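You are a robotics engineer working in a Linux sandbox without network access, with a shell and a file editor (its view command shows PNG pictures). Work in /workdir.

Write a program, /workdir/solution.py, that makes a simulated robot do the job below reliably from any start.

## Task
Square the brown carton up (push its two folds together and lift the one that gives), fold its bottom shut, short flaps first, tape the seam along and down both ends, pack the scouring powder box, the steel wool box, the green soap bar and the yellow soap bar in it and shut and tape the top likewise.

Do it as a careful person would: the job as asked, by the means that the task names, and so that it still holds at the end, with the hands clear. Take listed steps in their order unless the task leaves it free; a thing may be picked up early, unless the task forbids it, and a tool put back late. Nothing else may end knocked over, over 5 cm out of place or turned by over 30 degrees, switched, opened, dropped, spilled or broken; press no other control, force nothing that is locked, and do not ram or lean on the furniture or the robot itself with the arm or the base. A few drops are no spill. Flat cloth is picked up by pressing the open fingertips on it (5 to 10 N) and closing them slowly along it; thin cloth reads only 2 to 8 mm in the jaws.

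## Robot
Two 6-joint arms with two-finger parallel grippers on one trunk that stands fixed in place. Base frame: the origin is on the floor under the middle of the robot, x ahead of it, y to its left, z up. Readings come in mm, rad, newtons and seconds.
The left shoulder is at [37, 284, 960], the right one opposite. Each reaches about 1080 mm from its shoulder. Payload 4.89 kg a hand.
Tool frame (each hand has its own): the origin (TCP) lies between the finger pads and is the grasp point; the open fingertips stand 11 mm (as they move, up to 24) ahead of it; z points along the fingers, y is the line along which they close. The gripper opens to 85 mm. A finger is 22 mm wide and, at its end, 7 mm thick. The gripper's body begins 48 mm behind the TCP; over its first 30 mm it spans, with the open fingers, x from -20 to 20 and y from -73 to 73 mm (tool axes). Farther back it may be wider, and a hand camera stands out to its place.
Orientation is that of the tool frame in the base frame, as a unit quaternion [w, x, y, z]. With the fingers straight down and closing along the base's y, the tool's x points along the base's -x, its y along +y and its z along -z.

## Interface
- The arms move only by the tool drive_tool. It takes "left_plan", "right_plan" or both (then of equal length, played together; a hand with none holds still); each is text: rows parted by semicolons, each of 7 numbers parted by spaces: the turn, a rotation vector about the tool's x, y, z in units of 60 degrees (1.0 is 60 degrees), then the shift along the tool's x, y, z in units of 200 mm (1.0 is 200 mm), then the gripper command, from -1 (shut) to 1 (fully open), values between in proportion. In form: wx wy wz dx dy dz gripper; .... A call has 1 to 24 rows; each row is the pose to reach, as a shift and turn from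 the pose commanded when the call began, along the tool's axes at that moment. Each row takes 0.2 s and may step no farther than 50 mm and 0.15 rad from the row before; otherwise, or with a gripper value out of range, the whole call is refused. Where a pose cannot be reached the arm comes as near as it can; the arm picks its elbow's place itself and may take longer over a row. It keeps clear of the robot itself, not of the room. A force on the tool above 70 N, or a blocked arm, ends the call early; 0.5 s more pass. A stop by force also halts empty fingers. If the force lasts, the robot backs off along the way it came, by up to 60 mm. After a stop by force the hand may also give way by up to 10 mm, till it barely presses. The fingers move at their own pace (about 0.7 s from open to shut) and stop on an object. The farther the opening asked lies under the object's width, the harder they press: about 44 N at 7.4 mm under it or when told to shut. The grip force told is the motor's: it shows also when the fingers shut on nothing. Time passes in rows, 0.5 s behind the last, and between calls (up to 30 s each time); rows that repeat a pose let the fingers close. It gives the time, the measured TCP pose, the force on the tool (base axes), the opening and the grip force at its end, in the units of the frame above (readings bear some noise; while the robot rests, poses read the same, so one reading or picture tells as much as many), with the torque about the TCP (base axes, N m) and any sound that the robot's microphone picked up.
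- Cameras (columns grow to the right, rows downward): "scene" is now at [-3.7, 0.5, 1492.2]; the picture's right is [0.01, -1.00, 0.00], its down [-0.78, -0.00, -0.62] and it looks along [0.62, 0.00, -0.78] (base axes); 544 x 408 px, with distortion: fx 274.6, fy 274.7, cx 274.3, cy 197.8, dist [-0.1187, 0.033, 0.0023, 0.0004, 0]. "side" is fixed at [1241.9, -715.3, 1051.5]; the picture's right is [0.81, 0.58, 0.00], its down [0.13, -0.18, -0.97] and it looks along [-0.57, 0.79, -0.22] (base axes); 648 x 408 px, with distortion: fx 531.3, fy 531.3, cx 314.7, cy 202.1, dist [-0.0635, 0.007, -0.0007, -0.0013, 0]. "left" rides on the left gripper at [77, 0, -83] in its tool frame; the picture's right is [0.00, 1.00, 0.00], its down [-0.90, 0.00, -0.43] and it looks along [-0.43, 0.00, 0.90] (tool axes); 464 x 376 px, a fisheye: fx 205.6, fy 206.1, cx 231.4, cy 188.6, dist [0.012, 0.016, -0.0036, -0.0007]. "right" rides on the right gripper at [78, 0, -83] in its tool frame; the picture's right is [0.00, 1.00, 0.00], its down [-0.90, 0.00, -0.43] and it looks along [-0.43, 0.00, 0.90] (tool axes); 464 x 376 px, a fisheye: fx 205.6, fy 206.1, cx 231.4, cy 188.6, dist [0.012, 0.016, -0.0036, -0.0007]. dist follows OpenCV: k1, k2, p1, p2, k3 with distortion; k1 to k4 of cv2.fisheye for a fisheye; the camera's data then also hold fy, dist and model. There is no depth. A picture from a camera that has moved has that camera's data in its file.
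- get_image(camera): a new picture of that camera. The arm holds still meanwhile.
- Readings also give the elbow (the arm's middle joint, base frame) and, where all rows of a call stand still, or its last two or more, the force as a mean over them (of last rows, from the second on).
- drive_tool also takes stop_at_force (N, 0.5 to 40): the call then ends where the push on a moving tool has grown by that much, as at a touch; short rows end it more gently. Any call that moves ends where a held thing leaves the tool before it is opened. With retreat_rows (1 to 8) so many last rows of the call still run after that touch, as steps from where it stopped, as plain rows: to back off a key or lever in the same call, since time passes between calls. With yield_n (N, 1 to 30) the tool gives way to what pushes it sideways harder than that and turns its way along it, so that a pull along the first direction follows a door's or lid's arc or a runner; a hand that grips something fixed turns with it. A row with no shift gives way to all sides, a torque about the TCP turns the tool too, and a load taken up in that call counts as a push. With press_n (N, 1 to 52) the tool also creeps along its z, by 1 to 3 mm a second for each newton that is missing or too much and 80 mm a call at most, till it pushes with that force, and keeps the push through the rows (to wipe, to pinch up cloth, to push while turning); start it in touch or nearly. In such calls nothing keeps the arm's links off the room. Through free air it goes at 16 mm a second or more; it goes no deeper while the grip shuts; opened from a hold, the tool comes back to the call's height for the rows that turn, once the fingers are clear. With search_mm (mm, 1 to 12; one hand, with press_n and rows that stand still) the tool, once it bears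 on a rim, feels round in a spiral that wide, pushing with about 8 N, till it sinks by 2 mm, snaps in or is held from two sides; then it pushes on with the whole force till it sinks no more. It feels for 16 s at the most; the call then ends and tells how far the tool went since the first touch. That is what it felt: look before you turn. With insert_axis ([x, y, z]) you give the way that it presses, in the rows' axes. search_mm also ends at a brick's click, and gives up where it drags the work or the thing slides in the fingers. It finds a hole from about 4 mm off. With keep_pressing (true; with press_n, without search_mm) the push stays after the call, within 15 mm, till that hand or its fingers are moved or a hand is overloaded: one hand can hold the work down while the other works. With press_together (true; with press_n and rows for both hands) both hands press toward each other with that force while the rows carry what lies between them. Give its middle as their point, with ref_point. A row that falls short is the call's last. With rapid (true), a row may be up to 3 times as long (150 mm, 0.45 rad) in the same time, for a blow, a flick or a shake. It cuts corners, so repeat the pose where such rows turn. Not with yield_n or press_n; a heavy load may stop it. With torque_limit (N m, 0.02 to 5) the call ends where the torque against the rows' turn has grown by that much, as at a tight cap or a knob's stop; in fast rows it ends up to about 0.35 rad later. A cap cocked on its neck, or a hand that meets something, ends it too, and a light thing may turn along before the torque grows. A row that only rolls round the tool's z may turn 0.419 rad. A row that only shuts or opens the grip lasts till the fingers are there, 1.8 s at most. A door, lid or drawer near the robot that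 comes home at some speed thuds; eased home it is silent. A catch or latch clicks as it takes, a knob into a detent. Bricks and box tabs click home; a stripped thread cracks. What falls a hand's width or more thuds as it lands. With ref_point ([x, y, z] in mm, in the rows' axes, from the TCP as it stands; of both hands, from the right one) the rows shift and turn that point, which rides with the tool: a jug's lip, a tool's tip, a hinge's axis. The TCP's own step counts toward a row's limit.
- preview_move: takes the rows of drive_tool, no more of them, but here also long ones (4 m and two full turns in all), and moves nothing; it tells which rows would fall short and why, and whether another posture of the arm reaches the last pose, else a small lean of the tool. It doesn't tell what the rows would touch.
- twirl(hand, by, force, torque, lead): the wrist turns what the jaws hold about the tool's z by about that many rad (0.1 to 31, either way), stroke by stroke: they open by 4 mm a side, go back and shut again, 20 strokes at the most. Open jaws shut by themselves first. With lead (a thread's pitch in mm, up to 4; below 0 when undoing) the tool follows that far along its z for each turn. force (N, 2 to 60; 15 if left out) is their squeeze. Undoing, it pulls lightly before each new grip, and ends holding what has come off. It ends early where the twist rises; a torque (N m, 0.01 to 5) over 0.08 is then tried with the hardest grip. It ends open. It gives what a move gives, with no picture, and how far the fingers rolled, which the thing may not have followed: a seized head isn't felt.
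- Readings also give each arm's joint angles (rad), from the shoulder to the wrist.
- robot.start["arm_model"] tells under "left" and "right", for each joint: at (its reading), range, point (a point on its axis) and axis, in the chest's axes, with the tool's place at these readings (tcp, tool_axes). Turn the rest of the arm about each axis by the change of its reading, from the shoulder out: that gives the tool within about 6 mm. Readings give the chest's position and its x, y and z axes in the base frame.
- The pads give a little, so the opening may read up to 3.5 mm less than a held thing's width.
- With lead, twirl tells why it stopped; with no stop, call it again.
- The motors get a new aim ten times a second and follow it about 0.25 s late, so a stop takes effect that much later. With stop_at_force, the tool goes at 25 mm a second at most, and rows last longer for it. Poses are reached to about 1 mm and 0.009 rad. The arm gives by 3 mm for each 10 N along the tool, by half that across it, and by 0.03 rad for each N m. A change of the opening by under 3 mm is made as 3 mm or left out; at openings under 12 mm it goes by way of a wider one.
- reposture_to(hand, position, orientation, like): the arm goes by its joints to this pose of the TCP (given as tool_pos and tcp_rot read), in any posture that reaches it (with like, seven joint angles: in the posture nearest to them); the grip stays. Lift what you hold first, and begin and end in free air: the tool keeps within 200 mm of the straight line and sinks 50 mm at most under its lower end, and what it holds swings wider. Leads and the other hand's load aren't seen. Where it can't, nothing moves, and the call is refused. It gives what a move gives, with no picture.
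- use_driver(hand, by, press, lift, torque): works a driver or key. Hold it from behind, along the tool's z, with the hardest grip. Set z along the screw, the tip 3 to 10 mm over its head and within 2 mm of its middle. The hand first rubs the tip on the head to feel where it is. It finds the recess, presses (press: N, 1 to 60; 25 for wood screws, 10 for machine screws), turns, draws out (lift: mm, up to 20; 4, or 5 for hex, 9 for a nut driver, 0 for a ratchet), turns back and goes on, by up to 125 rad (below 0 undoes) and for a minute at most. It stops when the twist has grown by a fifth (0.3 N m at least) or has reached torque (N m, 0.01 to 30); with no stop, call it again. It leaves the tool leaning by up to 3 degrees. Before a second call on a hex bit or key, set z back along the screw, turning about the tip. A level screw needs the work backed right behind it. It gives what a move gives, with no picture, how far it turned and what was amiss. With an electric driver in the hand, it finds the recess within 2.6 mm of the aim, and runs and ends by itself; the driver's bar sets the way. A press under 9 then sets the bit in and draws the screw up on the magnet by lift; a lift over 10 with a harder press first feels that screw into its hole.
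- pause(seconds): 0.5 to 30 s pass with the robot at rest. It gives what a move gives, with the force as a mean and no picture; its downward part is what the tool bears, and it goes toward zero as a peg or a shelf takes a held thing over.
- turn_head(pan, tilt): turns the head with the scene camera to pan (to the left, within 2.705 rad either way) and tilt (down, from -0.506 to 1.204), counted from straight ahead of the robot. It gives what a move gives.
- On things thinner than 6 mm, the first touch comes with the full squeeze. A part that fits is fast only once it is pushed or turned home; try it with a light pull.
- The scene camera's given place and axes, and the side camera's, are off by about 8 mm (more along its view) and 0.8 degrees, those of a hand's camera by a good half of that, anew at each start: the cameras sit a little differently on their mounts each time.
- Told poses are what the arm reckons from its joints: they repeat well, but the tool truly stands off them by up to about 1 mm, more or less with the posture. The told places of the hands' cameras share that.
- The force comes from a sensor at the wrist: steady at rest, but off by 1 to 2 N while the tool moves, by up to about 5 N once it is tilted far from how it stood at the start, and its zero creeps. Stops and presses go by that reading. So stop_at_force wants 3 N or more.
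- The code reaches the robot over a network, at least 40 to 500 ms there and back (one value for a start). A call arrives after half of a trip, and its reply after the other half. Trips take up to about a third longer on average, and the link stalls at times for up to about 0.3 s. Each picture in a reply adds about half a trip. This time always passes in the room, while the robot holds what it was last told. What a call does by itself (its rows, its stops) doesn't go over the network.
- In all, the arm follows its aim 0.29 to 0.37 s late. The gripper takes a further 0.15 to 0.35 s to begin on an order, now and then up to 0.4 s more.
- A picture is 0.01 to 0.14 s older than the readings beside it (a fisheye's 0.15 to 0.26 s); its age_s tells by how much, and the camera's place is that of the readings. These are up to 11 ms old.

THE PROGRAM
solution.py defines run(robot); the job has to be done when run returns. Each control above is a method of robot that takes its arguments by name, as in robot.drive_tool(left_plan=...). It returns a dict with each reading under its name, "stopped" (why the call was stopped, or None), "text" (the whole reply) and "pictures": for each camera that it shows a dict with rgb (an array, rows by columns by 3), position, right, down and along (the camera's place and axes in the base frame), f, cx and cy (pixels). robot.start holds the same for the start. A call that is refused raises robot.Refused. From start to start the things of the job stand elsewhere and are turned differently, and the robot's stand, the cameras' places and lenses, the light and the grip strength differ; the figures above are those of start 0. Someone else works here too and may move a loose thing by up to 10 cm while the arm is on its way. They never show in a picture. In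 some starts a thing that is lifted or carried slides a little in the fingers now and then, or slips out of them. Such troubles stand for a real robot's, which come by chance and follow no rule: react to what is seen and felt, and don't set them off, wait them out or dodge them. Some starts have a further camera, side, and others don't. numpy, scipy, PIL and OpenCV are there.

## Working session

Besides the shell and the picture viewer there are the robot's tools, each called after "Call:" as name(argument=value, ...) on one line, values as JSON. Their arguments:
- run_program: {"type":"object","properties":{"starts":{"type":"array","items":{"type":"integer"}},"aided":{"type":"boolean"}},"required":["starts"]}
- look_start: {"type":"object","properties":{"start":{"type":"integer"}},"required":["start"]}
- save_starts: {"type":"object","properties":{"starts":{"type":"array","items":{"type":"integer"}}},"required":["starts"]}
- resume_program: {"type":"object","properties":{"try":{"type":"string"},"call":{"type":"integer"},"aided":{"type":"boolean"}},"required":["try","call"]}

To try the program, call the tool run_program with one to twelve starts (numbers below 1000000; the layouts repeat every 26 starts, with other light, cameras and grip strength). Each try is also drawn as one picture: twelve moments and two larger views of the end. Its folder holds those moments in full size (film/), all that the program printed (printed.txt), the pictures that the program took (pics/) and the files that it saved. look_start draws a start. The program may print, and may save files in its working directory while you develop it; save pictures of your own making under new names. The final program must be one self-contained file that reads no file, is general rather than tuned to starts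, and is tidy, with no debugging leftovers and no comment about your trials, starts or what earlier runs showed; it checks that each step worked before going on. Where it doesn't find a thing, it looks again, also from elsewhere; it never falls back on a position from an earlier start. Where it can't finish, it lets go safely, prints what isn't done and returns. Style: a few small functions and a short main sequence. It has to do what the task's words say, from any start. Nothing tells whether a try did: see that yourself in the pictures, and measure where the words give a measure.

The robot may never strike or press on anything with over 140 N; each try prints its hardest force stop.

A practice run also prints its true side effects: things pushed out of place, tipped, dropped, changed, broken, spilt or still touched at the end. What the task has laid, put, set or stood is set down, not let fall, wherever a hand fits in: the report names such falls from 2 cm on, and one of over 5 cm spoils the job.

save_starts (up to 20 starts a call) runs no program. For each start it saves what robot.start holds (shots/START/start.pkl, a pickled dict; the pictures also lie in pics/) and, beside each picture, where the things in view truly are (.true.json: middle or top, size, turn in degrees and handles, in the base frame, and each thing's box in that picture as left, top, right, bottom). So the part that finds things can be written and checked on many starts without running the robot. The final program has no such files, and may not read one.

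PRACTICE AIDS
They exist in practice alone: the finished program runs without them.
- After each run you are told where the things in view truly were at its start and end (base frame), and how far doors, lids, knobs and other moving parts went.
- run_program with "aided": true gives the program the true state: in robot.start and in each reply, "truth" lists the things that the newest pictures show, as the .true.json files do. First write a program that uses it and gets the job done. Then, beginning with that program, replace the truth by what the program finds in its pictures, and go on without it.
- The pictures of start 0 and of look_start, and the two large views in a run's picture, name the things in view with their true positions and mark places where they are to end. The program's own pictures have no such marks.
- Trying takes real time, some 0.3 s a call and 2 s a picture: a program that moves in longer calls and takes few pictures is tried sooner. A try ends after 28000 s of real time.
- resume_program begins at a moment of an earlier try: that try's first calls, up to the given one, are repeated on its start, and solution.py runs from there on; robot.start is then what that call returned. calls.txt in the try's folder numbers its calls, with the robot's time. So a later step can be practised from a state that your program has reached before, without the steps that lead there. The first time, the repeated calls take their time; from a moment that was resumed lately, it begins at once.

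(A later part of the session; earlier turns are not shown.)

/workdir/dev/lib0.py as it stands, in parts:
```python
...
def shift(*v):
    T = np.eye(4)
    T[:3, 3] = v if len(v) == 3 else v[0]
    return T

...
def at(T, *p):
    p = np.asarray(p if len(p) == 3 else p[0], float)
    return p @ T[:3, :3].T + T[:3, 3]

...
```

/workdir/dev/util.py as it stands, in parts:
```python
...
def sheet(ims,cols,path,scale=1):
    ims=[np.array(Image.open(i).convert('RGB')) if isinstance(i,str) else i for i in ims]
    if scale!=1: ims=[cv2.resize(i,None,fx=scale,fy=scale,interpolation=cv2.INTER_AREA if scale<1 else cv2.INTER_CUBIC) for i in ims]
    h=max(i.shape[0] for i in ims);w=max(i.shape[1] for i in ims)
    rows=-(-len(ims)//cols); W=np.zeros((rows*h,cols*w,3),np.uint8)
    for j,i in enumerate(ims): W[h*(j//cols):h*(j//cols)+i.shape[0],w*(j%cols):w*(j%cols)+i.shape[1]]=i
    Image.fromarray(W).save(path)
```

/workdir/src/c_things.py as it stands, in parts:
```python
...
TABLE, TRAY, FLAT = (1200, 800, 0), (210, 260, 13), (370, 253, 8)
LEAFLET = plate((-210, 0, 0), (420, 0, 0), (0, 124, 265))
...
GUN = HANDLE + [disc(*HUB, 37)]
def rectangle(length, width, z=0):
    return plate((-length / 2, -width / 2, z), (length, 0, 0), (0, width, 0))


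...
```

```bash
cd /workdir && cat dev/dbg.py dev/dv.py dev/x1.py dev/x2.py dev/x3.py dev/show.py
```

```text
# ---- development aids (not part of the final program)
import pickle, time
np.set_printoptions(precision=1, suppress=True, linewidth=200)
TRUTH = {}
VERBOSE = [True]
class Spy:
    def __init__(self, robot):
        self.r = robot; self.start = robot.start; self.Refused = robot.Refused; self.n = 0; self.log = open('log.txt', 'w'); self.note(robot.start)
    def note(self, r):
        for t in r.get('truth') or []: TRUTH[t['name']] = t
    def __getattr__(self, name):
        def call(**k):
            r = getattr(self.r, name)(**k); self.n += 1; self.note(r)
            if name == 'get_image':
                pickle.dump({a: b for a, b in r.items()}, open('look_%03d_%s.pkl' % (self.n, k['camera']), 'wb'))
                self.log.write('#%d look %s\n' % (self.n, k['camera']))
            if name == 'drive_tool':
                msg = '#%d t=%.0f' % (self.n, r['time'])
                for s in ('left', 'right'):
                    if s + '_plan' in k or np.linalg.norm(r[s + '_wrist_force']) > 5:
                        msg += ' | %s%s %s F%s w%.0f' % (s[0], k.get(s + '_plan', '').count(';') + 1 if s + '_plan' in k else '-', np.round(r[s + '_tool_pos']).astype(int), np.array(r[s + '_wrist_force']), r[s + '_gripper_width'])
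                st = r['stopped'] or ''
                msg += ' ' + ('touch' if 'was asked' in st else st[:90]) + ' ' + r.get('heard', '') + ''.join(' %s: %s' % (a[:25], str(b)[:150]) for a, b in r.items() if 'out of reach' in a)
                self.log.write(msg + '\n')
                if VERBOSE[0]: _print(msg)
            self.log.flush()
            return r
        return call
_print = print
def state(bot, cams=('side',), show=('brown carton',)):
    TRUTH.clear()
    for c in cams: bot.robot.get_image(camera=c)
    out = []
    for n, t in sorted(TRUTH.items()):
        if 'now' in t and abs(t['now']) > 0.5: out.append('%s=%.0f' % (''.join(w[:2] for w in n.split()[2:4]), t['now']))
        elif n in show: out.append('%s %s y%s t%s' % (n[-10:], t['centre'], t['yaw'], t['tilt']))
    print('   STATE', ' '.join(out))
def floor(bot, z):
    bot.table = z; bot.solids['table'] = [(shift(0, 0, z), (200, -2000, -500), (2000, 2000, 0))]
def heading(az, tilt): return np.array([sind(tilt) * cosd(az), sind(tilt) * sind(az), -cosd(tilt)])

import sys,json,glob,pickle,time
sys.path.insert(0,'/workdir/dev')
from util import truth,start,loadpic,sheet,plane
for _f in sorted(glob.glob('/workdir/src/*.py')): exec(compile(open(_f).read(),_f,'exec'))
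np.set_printoptions(precision=2,suppress=True,linewidth=200)
def overlay(pic,faces,scale=2,crop=True,col=(0,255,255),im=None,pad=25):
    if im is None: im=cv2.resize(np.asarray(pic.data['rgb']),None,fx=scale,fy=scale,interpolation=cv2.INTER_CUBIC)
    counts=np.concatenate([np.ceil(norm(f-np.roll(f,-1,0),axis=1)/4)+1 for f in faces]).astype(int)
    P,_,M=edge_points(faces,counts); P=P[~hidden(P+2.5*unit(M-P),pic.eye,faces)]
    uv=pic.project(P); uv=(uv[(uv>0).all(1)]+.5)*scale-.5
    for u,v in uv: cv2.circle(im,(int(round(u)),int(round(v))),0 if scale<2 else 1,col,-1)
    if crop and len(uv):
        a=np.maximum(uv.min(0)-pad,0).astype(int); b=(uv.max(0)+pad).astype(int); im=im[a[1]:b[1],a[0]:b[0]]
    return im
def tool(r,s):
    T=shift(r[s+'_tool_pos']); T[:3,:3]=Rotation.from_quat(r[s+'_tcp_rot'],scalar_first=True).as_matrix(); return T
def fitsize(im,w,h):
    s=min(w/im.shape[1],h/im.shape[0]); return cv2.resize(im,None,fx=s,fy=s,interpolation=cv2.INTER_AREA if s<1 else cv2.INTER_CUBIC)
def run(robot):
    bot = Bot(Spy(robot))
    floor(bot, 745)
    bot.solids['leaflet'] = [(level(818, 488, 745, 7) @ shift(0, -96, 0) @ turn(X, -25), (-210, 0, 0), (210, 100, 297))]
    for s in (L, R):
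        sc, bot.corrections[s] = camera_correction(Picture(robot.start['pictures'][s]), bot.tool(s))
    eye = np.array([930, 60, 950.]); 
    bot.travel(R, pose((800, -150, 1000), (280, 300, -230), (-1, 1, 0)) @ inv(HAND_CAMERA))
    G = find_gun(bot.look(R), 745)
    p = at(G, HUB + (-12, 0, 0))
    T = pose(p, heading(0, 40), -X) @ shift(-8, 0, -ahead(55))
    bot.travel(R, pose((700, -350, 1000), (330, 400, -230), (-1, 1, 0)) @ inv(HAND_CAMERA))
    bot.travel(L, shift(0, 0, 30) @ T, 55)
    bot.look(L)
    bot.move({L: shift(0, 0, -15) @ T}, stop_at_force=4)
    T = shift(0, 0, -5) @ bot.aim[L]
    bot.move({L: T})
    D = level(1010, 20, 745, 80)
    bot.move({L: [between(G, D, s) @ inv(G) @ T for s in (.25, .5)]}, pace=15)
    find_gun(bot.look(R), 745)
    bot.move({L: [between(G, D, s) @ inv(G) @ T for s in (.75, 1)]}, pace=15)
    bot.move({L: shift(0, 0, 40) @ bot.aim[L]})
    bot.back_off(L, by=100)
    find_gun(bot.look(L), 745)
    find_gun(bot.look(R), 745)
def hug(C, u0, z0, e, cone, out):
    P = {}
    for s, sg in ((L, 1), (R, -1)):
        z = -sg * Y * cosd(cone) + np.array([cosd(e), 0, -sind(e)]) * sind(cone)
        P[s] = C @ pose((u0, sg * (79 + out), z0), z, sg * Y) @ shift(9, 0, 1 - ahead(60))
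    return P
def tumble(bot, A, B, frame, u0, z0, low, high):
    P = hug(frame, u0, z0, 10, 50, 30)
    for s in (L, R): bot.travel(s, P[s], 60)
    bot.move(hug(frame, u0, z0, 10, 50, -3), pace=6, hold=2)
    held = {s: inv(A) @ bot.aim[s] for s in (L, R)}
    corners = np.array(list(itertools.product(*zip(low, high))))
    way = [between(A, B, s) for s in np.linspace(0, 1, 10)]
    way = [shift(0, 0, 747 + 12 - at(T, corners)[:, 2].min()) @ T for T in way]
    bot.move({s: [T @ held[s] for T in way[:5]] for s in held}, pace=20)
    state(bot)
    bot.move({s: [T @ held[s] for T in way[5:]] for s in held}, pace=20)
    bot.move({s: shift(0, 0, -1) @ B @ held[s] for s in held}, pace=5)
    state(bot)
    bot.move({s: B @ inv(A) @ P[s] for s in P}, pace=10)
    bot.back_off(L, R, by=50)
    state(bot)
    bot.solids['carton'] = [(B, low, high)]
def run(robot):
    bot = Bot(Spy(robot))
    floor(bot, 747)
    bot.opening[R] = 0
    state(bot, ('side', 'scene'))
    c = TRUTH['brown carton']
    G = level(*c['centre'][:2], 747, c['yaw']) @ shift(0, 77, 0)
    A = G @ shift(0, 0, 126.5)
    low, high = (-114, -79, -126.5), (114, 79, 52.5)
    bot.solids['carton'] = [(A, low, high)]
    bot.solids['tray'] = [(shift(820, 120, 747), (-150, -120, 0), (150, 120, 45))]
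    GRASP = shift(-42, -19, 29) @ turn(Y, -30) @ pose((0, 0, 0), -Z, X)
    bot.load[R] = [np.c_[at(inv(GRASP), [(36, 7, 29), (120, -40, 29), (-90, -19, 29), (-135, -19, 29)]), [58, 40, 22, 22]]]
    T = level(860, -560, 747, 3) @ GRASP
    bot.travel(R, shift(0, 0, 60) @ T)
    bot.move({R: shift(0, 0, 10) @ T})
    bot.move({R: shift(0, 0, -5) @ T}, stop_at_force=4)
    bot.load[R] = ()
    bot.grip(R, 60); bot.back_off(R, by=80)
    B = level(760, -190, 747 + 114, -10) @ turn(Y, 90)
    tumble(bot, A, B, G, -50, 140, low, high)
    G2 = level(760, -190, 747, -10)
    C = level(770, -160, 747 + 52.5, -20) @ turn(Y, 180)
    tumble(bot, B, C, G2, -15, 160, low, high)
VERBOSE[0] = False
def run(robot):
    bot = Bot(Spy(robot))
    floor(bot, 745)
    bot.move({s: shift(0, 0, 1090 - bot.aim[s][2, 3]) @ bot.aim[s] for s in (L, R)})
    bot.travel(L, pose((440, 330, 1090), (0.45, -0.3, -0.85), -X))
    bot.travel(R, pose((470, -420, 1090), (0.45, 0.3, -0.85), -X))
    bot.robot.turn_head(pan=0.0, tilt=0.8)
    for c in ('scene', L, R): bot.look(c)
    c = TRUTH.get('brown carton back wall') or TRUTH['brown carton']
    c = np.array(c['centre'])
    d = unit(np.r_[unit(c[:2] - SHOULDER[:2]) * 0.4, -1])
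    bot.travel(R, pose(c - 400 * d, d, -X) @ shift(-77, 0, 83))
    bot.look(R)
import sys; sys.path.insert(0,'/workdir/dev')
from util import *
# usage: show.py run cols scale sel...   sel: cam:idx (idx python index or slice)
run=sys.argv[1]
if run=='last': run=sorted(glob.glob('/workdir/runs/*'))[-1]
else: run=sorted(glob.glob(f'/workdir/runs/{run}*'))[-1]
ims=[]
for s in sys.argv[4:]:
    cam,idx=s.split(':',1); crop=None
    if '@' in idx: idx,crop=idx.split('@'); crop=list(map(int,crop.split(',')))
    fs=sorted(glob.glob(f'{run}/film/*.png')) if cam=='film' else sorted(glob.glob(f'{run}/pics/*_{cam}.png'),key=lambda f:int(f.split('/')[-1].split('_')[0]))
    r=eval(f'fs[{idx}]'); r=r if isinstance(r,list) else [r]
    for f in r:
        im=np.array(Image.open(f).convert('RGB'))
        if crop: im=im[crop[1]:crop[3],crop[0]:crop[2]].copy()
        im=cv2.resize(im,None,fx=float(sys.argv[3]),fy=float(sys.argv[3]),interpolation=cv2.INTER_AREA if float(sys.argv[3])<1 else cv2.INTER_CUBIC)
        cv2.putText(im,f.split('/')[-1][:-4],(3,12),0,0.4,(0,255,255),1); ims.append(im)
sheet(ims,int(sys.argv[2]),'/workdir/tmp/a.png')
```

```bash
cd /workdir && ls dev runs | head -100; cat dev/e4.py; cat dev/e10.py; cat dev/e13.py; cat dev/util.py
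```

```text
dev:
dbg.py
dv.py
e1.py
e10.py
e11.py
e12.py
e13.py
e14.py
e15.py
e2.py
e3.py
e4.py
e5.py
e6.py
e7.py
e8.py
e9.py
ed.py
lib0.py
show.py
util.py
x1.py
x2.py
x3.py

runs:
003_start10
004_start10
005_start10
006_start10
007_start10
008_start10
009_start10
010_start10
011_start10
012_start10
013_start10
014_start10
015_start10
016_start10
017_start10
018_start10
019_start10
020_start10
021_start10
022_start10
023_start10
024_start10
025_start10
026_start10
027_start10
028_start10
029_start10
030_start10
031_start10
032_start10
033_start10
034_start11
034_start15
034_start6
035_start15
036_start10
037_start1
037_start14
037_start20
037_start21
037_start8
def flat_frame(b):
    state(b, ('scene', 'side', 'left'))
    c = b.T['brown carton']; w = b.T['brown carton back wall']
    yaw = np.degrees(np.arctan2(*(np.array(w['pivot']) - c['centre'])[1::-1])) if w['now'] > 120 else c['yaw']
    return shift(c['centre'][0], c['centre'][1], 747) @ turn(Z, yaw) @ shift(-110, 0, 0)

def run(robot):
    b = Bot(robot)
    F = flat_frame(b)
    S = shift(220, 0, 13) @ down(Y*0+(1,0,0)) @ shift(0, 0, -ahead(85))
    b.transit(right=shift(0,0,8) @ F @ S, gr=85)
    b.move(right=shift(0,0,-4) @ F @ S, step=6, hold=1)
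    F2 = shift(730, -20, 747) @ turn(Z, -68)
    b.move(right=shift(0,0,-4) @ F2 @ S, step=15, ang=0.05)
    b.move(right=shift(0,0,60) @ F2 @ S)
    F = flat_frame(b)
    print('wanted', F2[:2,3], -68, 'got', F[:2,3], np.degrees(np.arctan2(F[1,0],F[0,0])))
    def L(t): return F @ shift(-3, 0, 1.5 + 22 * sind(t)) @ turn(Y, -t) @ down(-X) @ shift(11, 0, -ahead(40))
    def R(x, z, t=0): return F @ shift(x, 0, z) @ turn(Y, t) @ down(X) @ shift(11, 0, 10 - ahead(40))
    b.transit(left=L(0), right=R(378, 11.5), gl=40, gr=40)
    b.move(right=R(350, 11.5), stop_at_force=5, step=3)
    x0 = at(inv(F) @ b.aim['right'], -11, 0, 0)[0]; print(x0)
    b.move(right=[R(x0 - 6, 12), R(x0 - 12, 23)], step=4)
    for d in (15, 18, 21, 24, 28):
        b.move(right=R(x0 - d, 23), hold=1); state(b)
        if b.T['brown carton back wall']['now'] < 176: break
    def arc(th, pre=0):
        c = np.array([220 + 150*cosd(th), 150*sind(th)])
        u = unit(c)
        p = np.array([x0 - 370, 4.5]) + c + u * (pre + np.interp(th, [7, 12, 20, 40, 90], [-19, -13, -8, -3, 3]))
        return R(p[0], p[1] - np.interp(th, [30, 90], [0, 5]), -np.degrees(np.arctan2(u[1], u[0])) + 3)
    ts = [12, 16, 20, 25, 30, 40, 50, 60, 70, 80, 90, 98]
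    b.move(right=[arc(t) for t in ts], left=[L(np.interp(t, [35, 98], [0, 36])) for t in ts], step=20, hold=1)
    state(b)
    b.move(right=[arc(98, 10), arc(70, 35), arc(35, 40)], step=30)
    F = flat_frame(b)
    P = F @ shift(110, -114, 4) @ turn(X, 42) @ down(-Y) @ shift(-11, 0, -ahead(40))
    def push(th, r=135):
        p = np.array([220, 4]) + r * np.array([cosd(th), sind(th)]) + 4 * np.array([sind(th), -cosd(th)])
        if th < 90: p = np.array([220 + 150 * cosd(th) + 4 * sind(th), 4 + 150 * sind(th) - 15])
        return R(p[0], p[1] + 10)
    b.transit(left=shift(0,0,8) @ P, right=shift(F[:3,0]*15) @ push(36), lift=40)
    b.move(left=shift(0,0,-10) @ P, stop_at_force=5, step=3)
    b.move(left=shift(0,0,-5) @ b.aim['left'])
    b.move(right=[push(t) for t in np.linspace(40, 146, 16)], hold=1)
    state(b)
    b.move(right=[push(t) for t in np.linspace(140, 70, 8)])
    state(b)
def run(robot):
    b = Bot(robot)
    G = upside(b, ('side', 'scene'))
    def hold(z): return G @ shift(0, -25, z) @ down(-Y) @ shift(0, 0, -ahead(85))
    P = G @ shift(-97, 77, 177 + 55) @ turn(Y, -55) @ down(-X)
    def fold(t): return G @ turn(X, t, (0, 77, 177)) @ inv(G) @ P
    b.move(left=[shift(0,0,40) @ b.aim['left'], shift(0,0,70) @ P @ shift(0,0,-80), P @ shift(0,0,-60)], gl=30)
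    b.transit(right=hold(265), gr=85, lift=20)
    b.move(right=hold(174), left=P, step=20); state(b)
    b.move(gl=0, hold=2)
    b.move(left=[fold(t) for t in np.linspace(5, 30, 5)], hold=1); state(b)
    b.move(left=[fold(t) for t in np.linspace(35, 55, 4)], hold=1); state(b, ('side', 'scene', 'left', 'right'))
    b.move(left=fold(35))
    b.move(gl=25, hold=1)
    b.move(left=b.aim['left'] @ shift(0,0,-55)); state(b)
    def press(th, s, lean, pre=0, r=50, u=0):
        return G @ turn(Z, 0 if s > 0 else 180) @ shift(u * s, 77 - r * sind(th) + 2 * cosd(th), 177 + r * cosd(th) + 2 * sind(th) - pre) @ turn(X, -lean) @ down(Y) @ shift(0, 0, -ahead(40) - 11 * sind(lean))
    def lp(th, pre=0, r=50):
        return G @ shift(-90, 77 - r * sind(th) + 12 * cosd(th), 177 + r * cosd(th) + 2 * sind(th) - pre) @ turn(Y, -45) @ down(-X) @ shift(-11, 0, -ahead(0))
    b.move(left=[shift(G[:3,1]*35) @ b.aim['left'], lp(15)], gl=0)
    b.move(left=[lp(t) for t in np.linspace(25, 90, 6)], hold=1); state(b)
    b.move(left=lp(90, 5), hold=1); state(b, ('side', 'scene'))
    b.move(right=hold(275))
    b.move(right=[shift(0,0,50) @ press(-25, -1, 0), press(-25, -1, 0)], gr=40)
    b.move(right=[press(t, -1, 0, r=60) for t in np.linspace(-20, 30, 6)], hold=1); state(b)
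    b.move(right=[press(t, -1, 0, r=60) for t in np.linspace(40, 90, 6)], hold=1); state(b, ('side', 'scene', 'right'))
    b.move(right=[press(t, -1, 0, r=60) for t in np.linspace(80, 10, 6)], left=[lp(t) for t in np.linspace(80, 10, 6)], hold=1); state(b, ('side', 'scene', 'right'))
def run(robot):
    b = Bot(robot)
    b.grip['left'] = 80
    G = upside(b, ('side',))
    SHOW[:] = ['red tape gun']
    GR = shift(-42, -19, 0) @ turn(Y, -34) @ down(X)
    def gun(u, z, be): return gun_at(G, u, z, be) @ GR
    b.move(left=shift(0,0,-11) @ b.aim['left'], right=gun(140, 110, 95), hold=1)
    b.move(right=gun(124, 110, 95), step=4, hold=2)
    for z in (120, 130, 140, 150, 160, 170): b.move(right=gun(124, z, 95), step=10)
    state(b)
    b.move(right=[gun(126, 180, 95), gun(126, 192, 95), gun(118, 198, 95), gun(108, 198, 92), gun(104, 190, 90)], step=8, hold=1)
    for u in (90, 75, 60): b.move(right=gun(u, 190, 90), step=8)
    state(b, ('side', 'left'))
    side = G @ shift(0, 52, 179) @ turn(X, -45) @ down(Y) @ shift(-11, 0, -ahead(60))
    b.move(left=[b.aim['left'] @ shift(0, 0, -40), shift(0,0,30) @ side], gl=60)
    b.move(left=shift(0,0,-8) @ side, step=15, hold=1)
    for u in (20, -20, -60, -104): b.move(right=gun(u, 190, np.interp(u, [-104, 60], [50, 90])), step=15)
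    state(b)
    b.move(right=[gun(-112, 192, 50), gun(-125, 192, 40), gun(-132, 180, 30), gun(-128, 168, 25)], step=20)
    b.move(right=gun(-122, 168, 25), step=4, hold=1)
    for z in (155, 140, 125, 110): b.move(right=gun(-122, z, 25), step=8)
    state(b, ('side', 'left'))
    for be in (35, 42, 48, 54): b.move(right=gun(-125, 110, be))
    b.move(right=gun(-170, 130, 54), step=15, hold=1)
    b.move(right=shift(-30,-250,50) @ b.aim['right'], left=shift(0,0,80) @ b.aim['left'])
    b.transit(left=G @ cam_pose(np.array([-200, 0, 330.]), (-60, 0, 150), -X), lift=20)
    state(b, ('side', 'left'))
import json,glob,pickle,numpy as np,cv2
from PIL import Image
def truth(i):
    T={}
    for f in glob.glob(f'/workdir/shots/{i}/pics/*.true.json'):
        for t in json.load(open(f))['things']: T[t['name']]=t
    return T
def start(i): return pickle.load(open(f'/workdir/shots/{i}/start.pkl','rb'))
def loadpic(path):
    p=json.load(open(path[:-4]+'.json'))
    for k in('position','right','down','along','dist'): p[k]=np.array(p[k],float)
    p['rgb']=np.array(Image.open(path).convert('RGB')); return p
def project(p,P):
    P=np.asarray(P,float); d=(P-p['position'])@np.array([p['right'],p['down'],p['along']]).T
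    k=p['dist']
    if p['model']=='fisheye':
        r=np.hypot(d[...,0],d[...,1])+1e-9; t=np.arctan2(r,d[...,2]); t2=t*t
        s=t*(1+t2*(k[0]+t2*(k[1]+t2*(k[2]+t2*k[3]))))/r
        s=np.where(t<1.45,s,1e3)
        x,y=d[...,0]*s,d[...,1]*s
    else:
        z=np.maximum(d[...,2],1e-3);a,b=d[...,0]/z,d[...,1]/z; r2=a*a+b*b
        s=1+r2*(k[0]+r2*(k[1]+r2*k[4]))
        x=a*s+2*k[2]*a*b+k[3]*(r2+2*a*a); y=b*s+k[2]*(r2+2*b*b)+2*k[3]*a*b
    return np.stack([p['cx']+p['f']*x,p['cy']+p['fy']*y],-1)
def plane(p,o,u,v,w,h):
    I,J=np.meshgrid(np.arange(w),np.arange(h))
    P=np.array(o,float)+I[...,None]*np.array(u,float)+J[...,None]*np.array(v,float)
    m=np.clip(project(p,P),-1e4,1e4).astype(np.float32)
    return cv2.remap(p['rgb'],m[...,0],m[...,1],cv2.INTER_CUBIC)
def sheet(ims,cols,path,scale=1):
    ims=[np.array(Image.open(i).convert('RGB')) if isinstance(i,str) else i for i in ims]
    if scale!=1: ims=[cv2.resize(i,None,fx=scale,fy=scale,interpolation=cv2.INTER_AREA if scale<1 else cv2.INTER_CUBIC) for i in ims]
    h=max(i.shape[0] for i in ims);w=max(i.shape[1] for i in ims)
    rows=-(-len(ims)//cols); W=np.zeros((rows*h,cols*w,3),np.uint8)
    for j,i in enumerate(ims): W[h*(j//cols):h*(j//cols)+i.shape[0],w*(j%cols):w*(j%cols)+i.shape[1]]=i
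    Image.fromarray(W).save(path)
```

View /workdir/start0/pics/000_side.png

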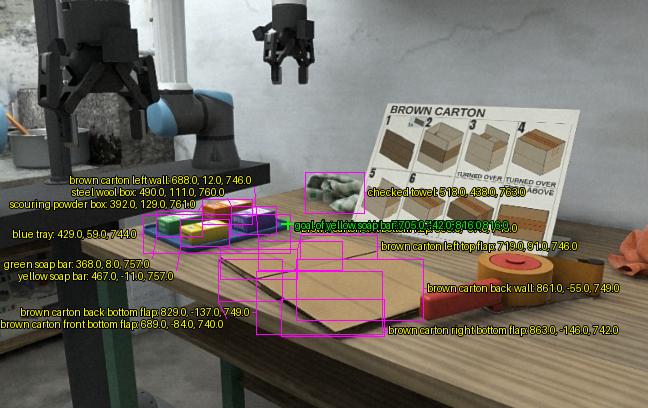

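View /workdir/start0/pics/000_scene.png

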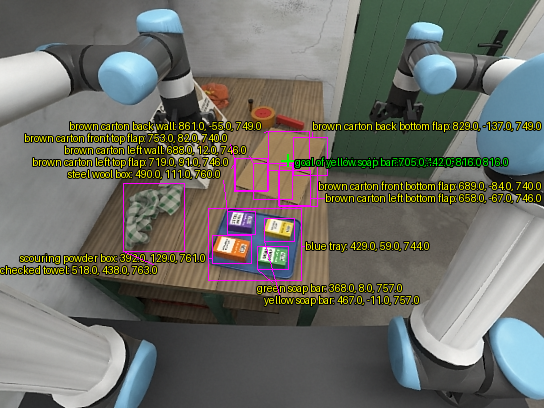

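```bash
cd /workdir && grep -n "def down" -A3 dev/lib0.py; grep -n "def upside" -A8 dev/lib0.py; grep -n "def gun_at" -A4 dev/lib0.py; cat tmp/f.py; cat dev/ed.py; nproc; free -g
cat > tmp/draw.py <<'E'
exec(open('/workdir/dev/dv.py').read())
W=pickle.load(open('/workdir/tmp/worlds.pkl','rb'))
def px(P,s=0.22): 
    P=np.atleast_2d(P); return np.int32(np.c_[(900-P[:,1])*s,(1600-P[:,0])*s])
def poly(im,P,c,s=0.22,t=1): cv2.polylines(im,[px(P,s)],True,c,t,cv2.LINE_AA)
def canvas(i,w,s=0.22):
    im=np.full((int(1600*s),int(1700*s),3),255,np.uint8)
    poly(im,at(w['table'],rectangle(*TABLE)),(120,80,30),s)
    poly(im,at(w['leaflet'],LEAFLET),(0,0,0),s)
    poly(im,at(w['tray'],rectangle(*TRAY)),(0,0,255),s)
    poly(im,at(w['flat']@shift(185,0,0),rectangle(*FLAT)),(220,150,0),s); poly(im,at(w['flat'],[(0,-50,0),(0,50,0)]),(220,100,0),s,3)
    for f in GUN: poly(im,at(w['gun'],f),(255,0,0),s)
    for y in (420,-420):
        cv2.circle(im,tuple(px([60,y,0],s)[0].tolist()),int(926*s),(200,200,200),1); cv2.circle(im,tuple(px([60,y,0],s)[0].tolist()),4,(0,0,0),-1)
    cv2.putText(im,str(i),(3,15),0,0.5,(0,0,0),1)
    return im
if __name__=='__main__':
    sheet([canvas(i,W[i],0.15) for i in range(26)],7,'/workdir/tmp/a.png')
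E
python3 tmp/draw.py
```

```text
190:def down(x): return pose((0, 0, 0), -UP, x=x)
191-def upside(b, cams=('side', 'scene')):
192-    """frame at table under carton centre, x = u (left wall -> right wall), z up"""
193-    state(b, cams)
191:def upside(b, cams=('side', 'scene')):
192-    """frame at table under carton centre, x = u (left wall -> right wall), z up"""
193-    state(b, cams)
194-    c = b.T['brown carton']
195-    F = shift(c['centre'][0], c['centre'][1], 747) @ turn(Z, c['yaw'])
196-    return F @ shift(0, 77, 0)
197-ROLLER = np.array([141.5, -50.5, 0])
198-def gun_at(G, u, z, beta):
199-    return G @ pose((u, 0, z), -Y, x=(cosd(beta), 0, -sind(beta))) @ shift(-ROLLER)
198:def gun_at(G, u, z, beta):
199-    return G @ pose((u, 0, z), -Y, x=(cosd(beta), 0, -sind(beta))) @ shift(-ROLLER)
200-GRASP = shift(-42, -19, 0) @ turn(Y, -30) @ down(X)
exec(open('dev/dv.py').read())
def xy(F): return '(%4.0f %4.0f %4.0f)'%(F[0,3],F[1,3],yaw_of(F))
def err(F,t,off): 
    if t is None: return '  -  '
    D=inv(level(*t['centre'],t['yaw'])@shift(off))@F; return 'e(%3.0f %3.0f %4.1f)'%(D[0,3],D[1,3],yaw_of(D))
ims=[];W={}
for i in map(int,sys.argv[1:]):
    s=start(i);T=truth(i);zt=T['green soap bar']['foot_top_z'][0]-4
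    cor={sd:camera_correction(Picture(s['pictures'][sd]),tool(s,sd))[1] for sd in(L,R)}
    rs=[pickle.load(open(f,'rb')) for f in sorted(glob.glob(f'runs/037_start{i}/look_*.pkl'))] or [dict(s,pictures={c:s['pictures'][c]}) for c in('scene',L,R)]
    P=[]
    for r in rs:
        (c,d),=r['pictures'].items(); P.append(Picture(d,cor.get(c,(0,0,0))))
    t=time.time()
    s0,tb=find_table(P[:3],zt);s1,lf=find_leaflet(P[:3],tb);s2,tr=find_tray(P[:3],tb);s3,fl=find_flat_carton(P[:3],zt,tb[:3,3],550);s4,g=find_gun(P[:1],zt,tb[:3,3],650)
    s5,g2=find_gun(P[-1:],zt,g[:3,3],120)
    print(i,'tab %.2f'%s0,xy(tb),'leaf %.2f'%s1,err(lf,T.get('carton leaflet'),(0,-96,0)),'tray %.2f'%s2,err(tr,T.get('blue tray'),(0,0,0)),'flat %.2f'%s3,err(fl,T.get('brown carton'),(-110,0,0)),'gun %.2f %.2f'%(s4,s5),xy(g2),'%.1fs'%(time.time()-t))
    if len(P)>3: s3,f2=find_flat_carton(P[3:],zt,at(fl,(185,0,0)),150);print('   close %.2f'%s3,err(f2,T.get('brown carton'),(-110,0,0)))
    im=None
    for F,fs in((tb,[rectangle(*TABLE)]),(lf,[LEAFLET]),(tr,[rectangle(*TRAY)]),(fl@shift(185,0,0),[rectangle(*FLAT)]),(g,GUN)): im=overlay(P[0],[at(F,f) for f in fs],1,False,im=im)
    ims.append(im[40:370,40:440]); W[i]=dict(table=tb,leaflet=lf,tray=tr,flat=fl,gun=g2 if s5>.45 else g)
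pickle.dump(W,open('tmp/worlds.pkl','wb'))
sheet(ims,5,'tmp/a.png',.85)
def sub(f,a,b):
    f='/workdir/'+f; s=open(f).read(); assert s.count(a)==1,(f,a,s.count(a)); open(f,'w').write(s.replace(a,b))
2
               total        used        free      shared  buff/cache   available
Mem:               3           0           3           0           0           3
Swap:              0           0           0
```

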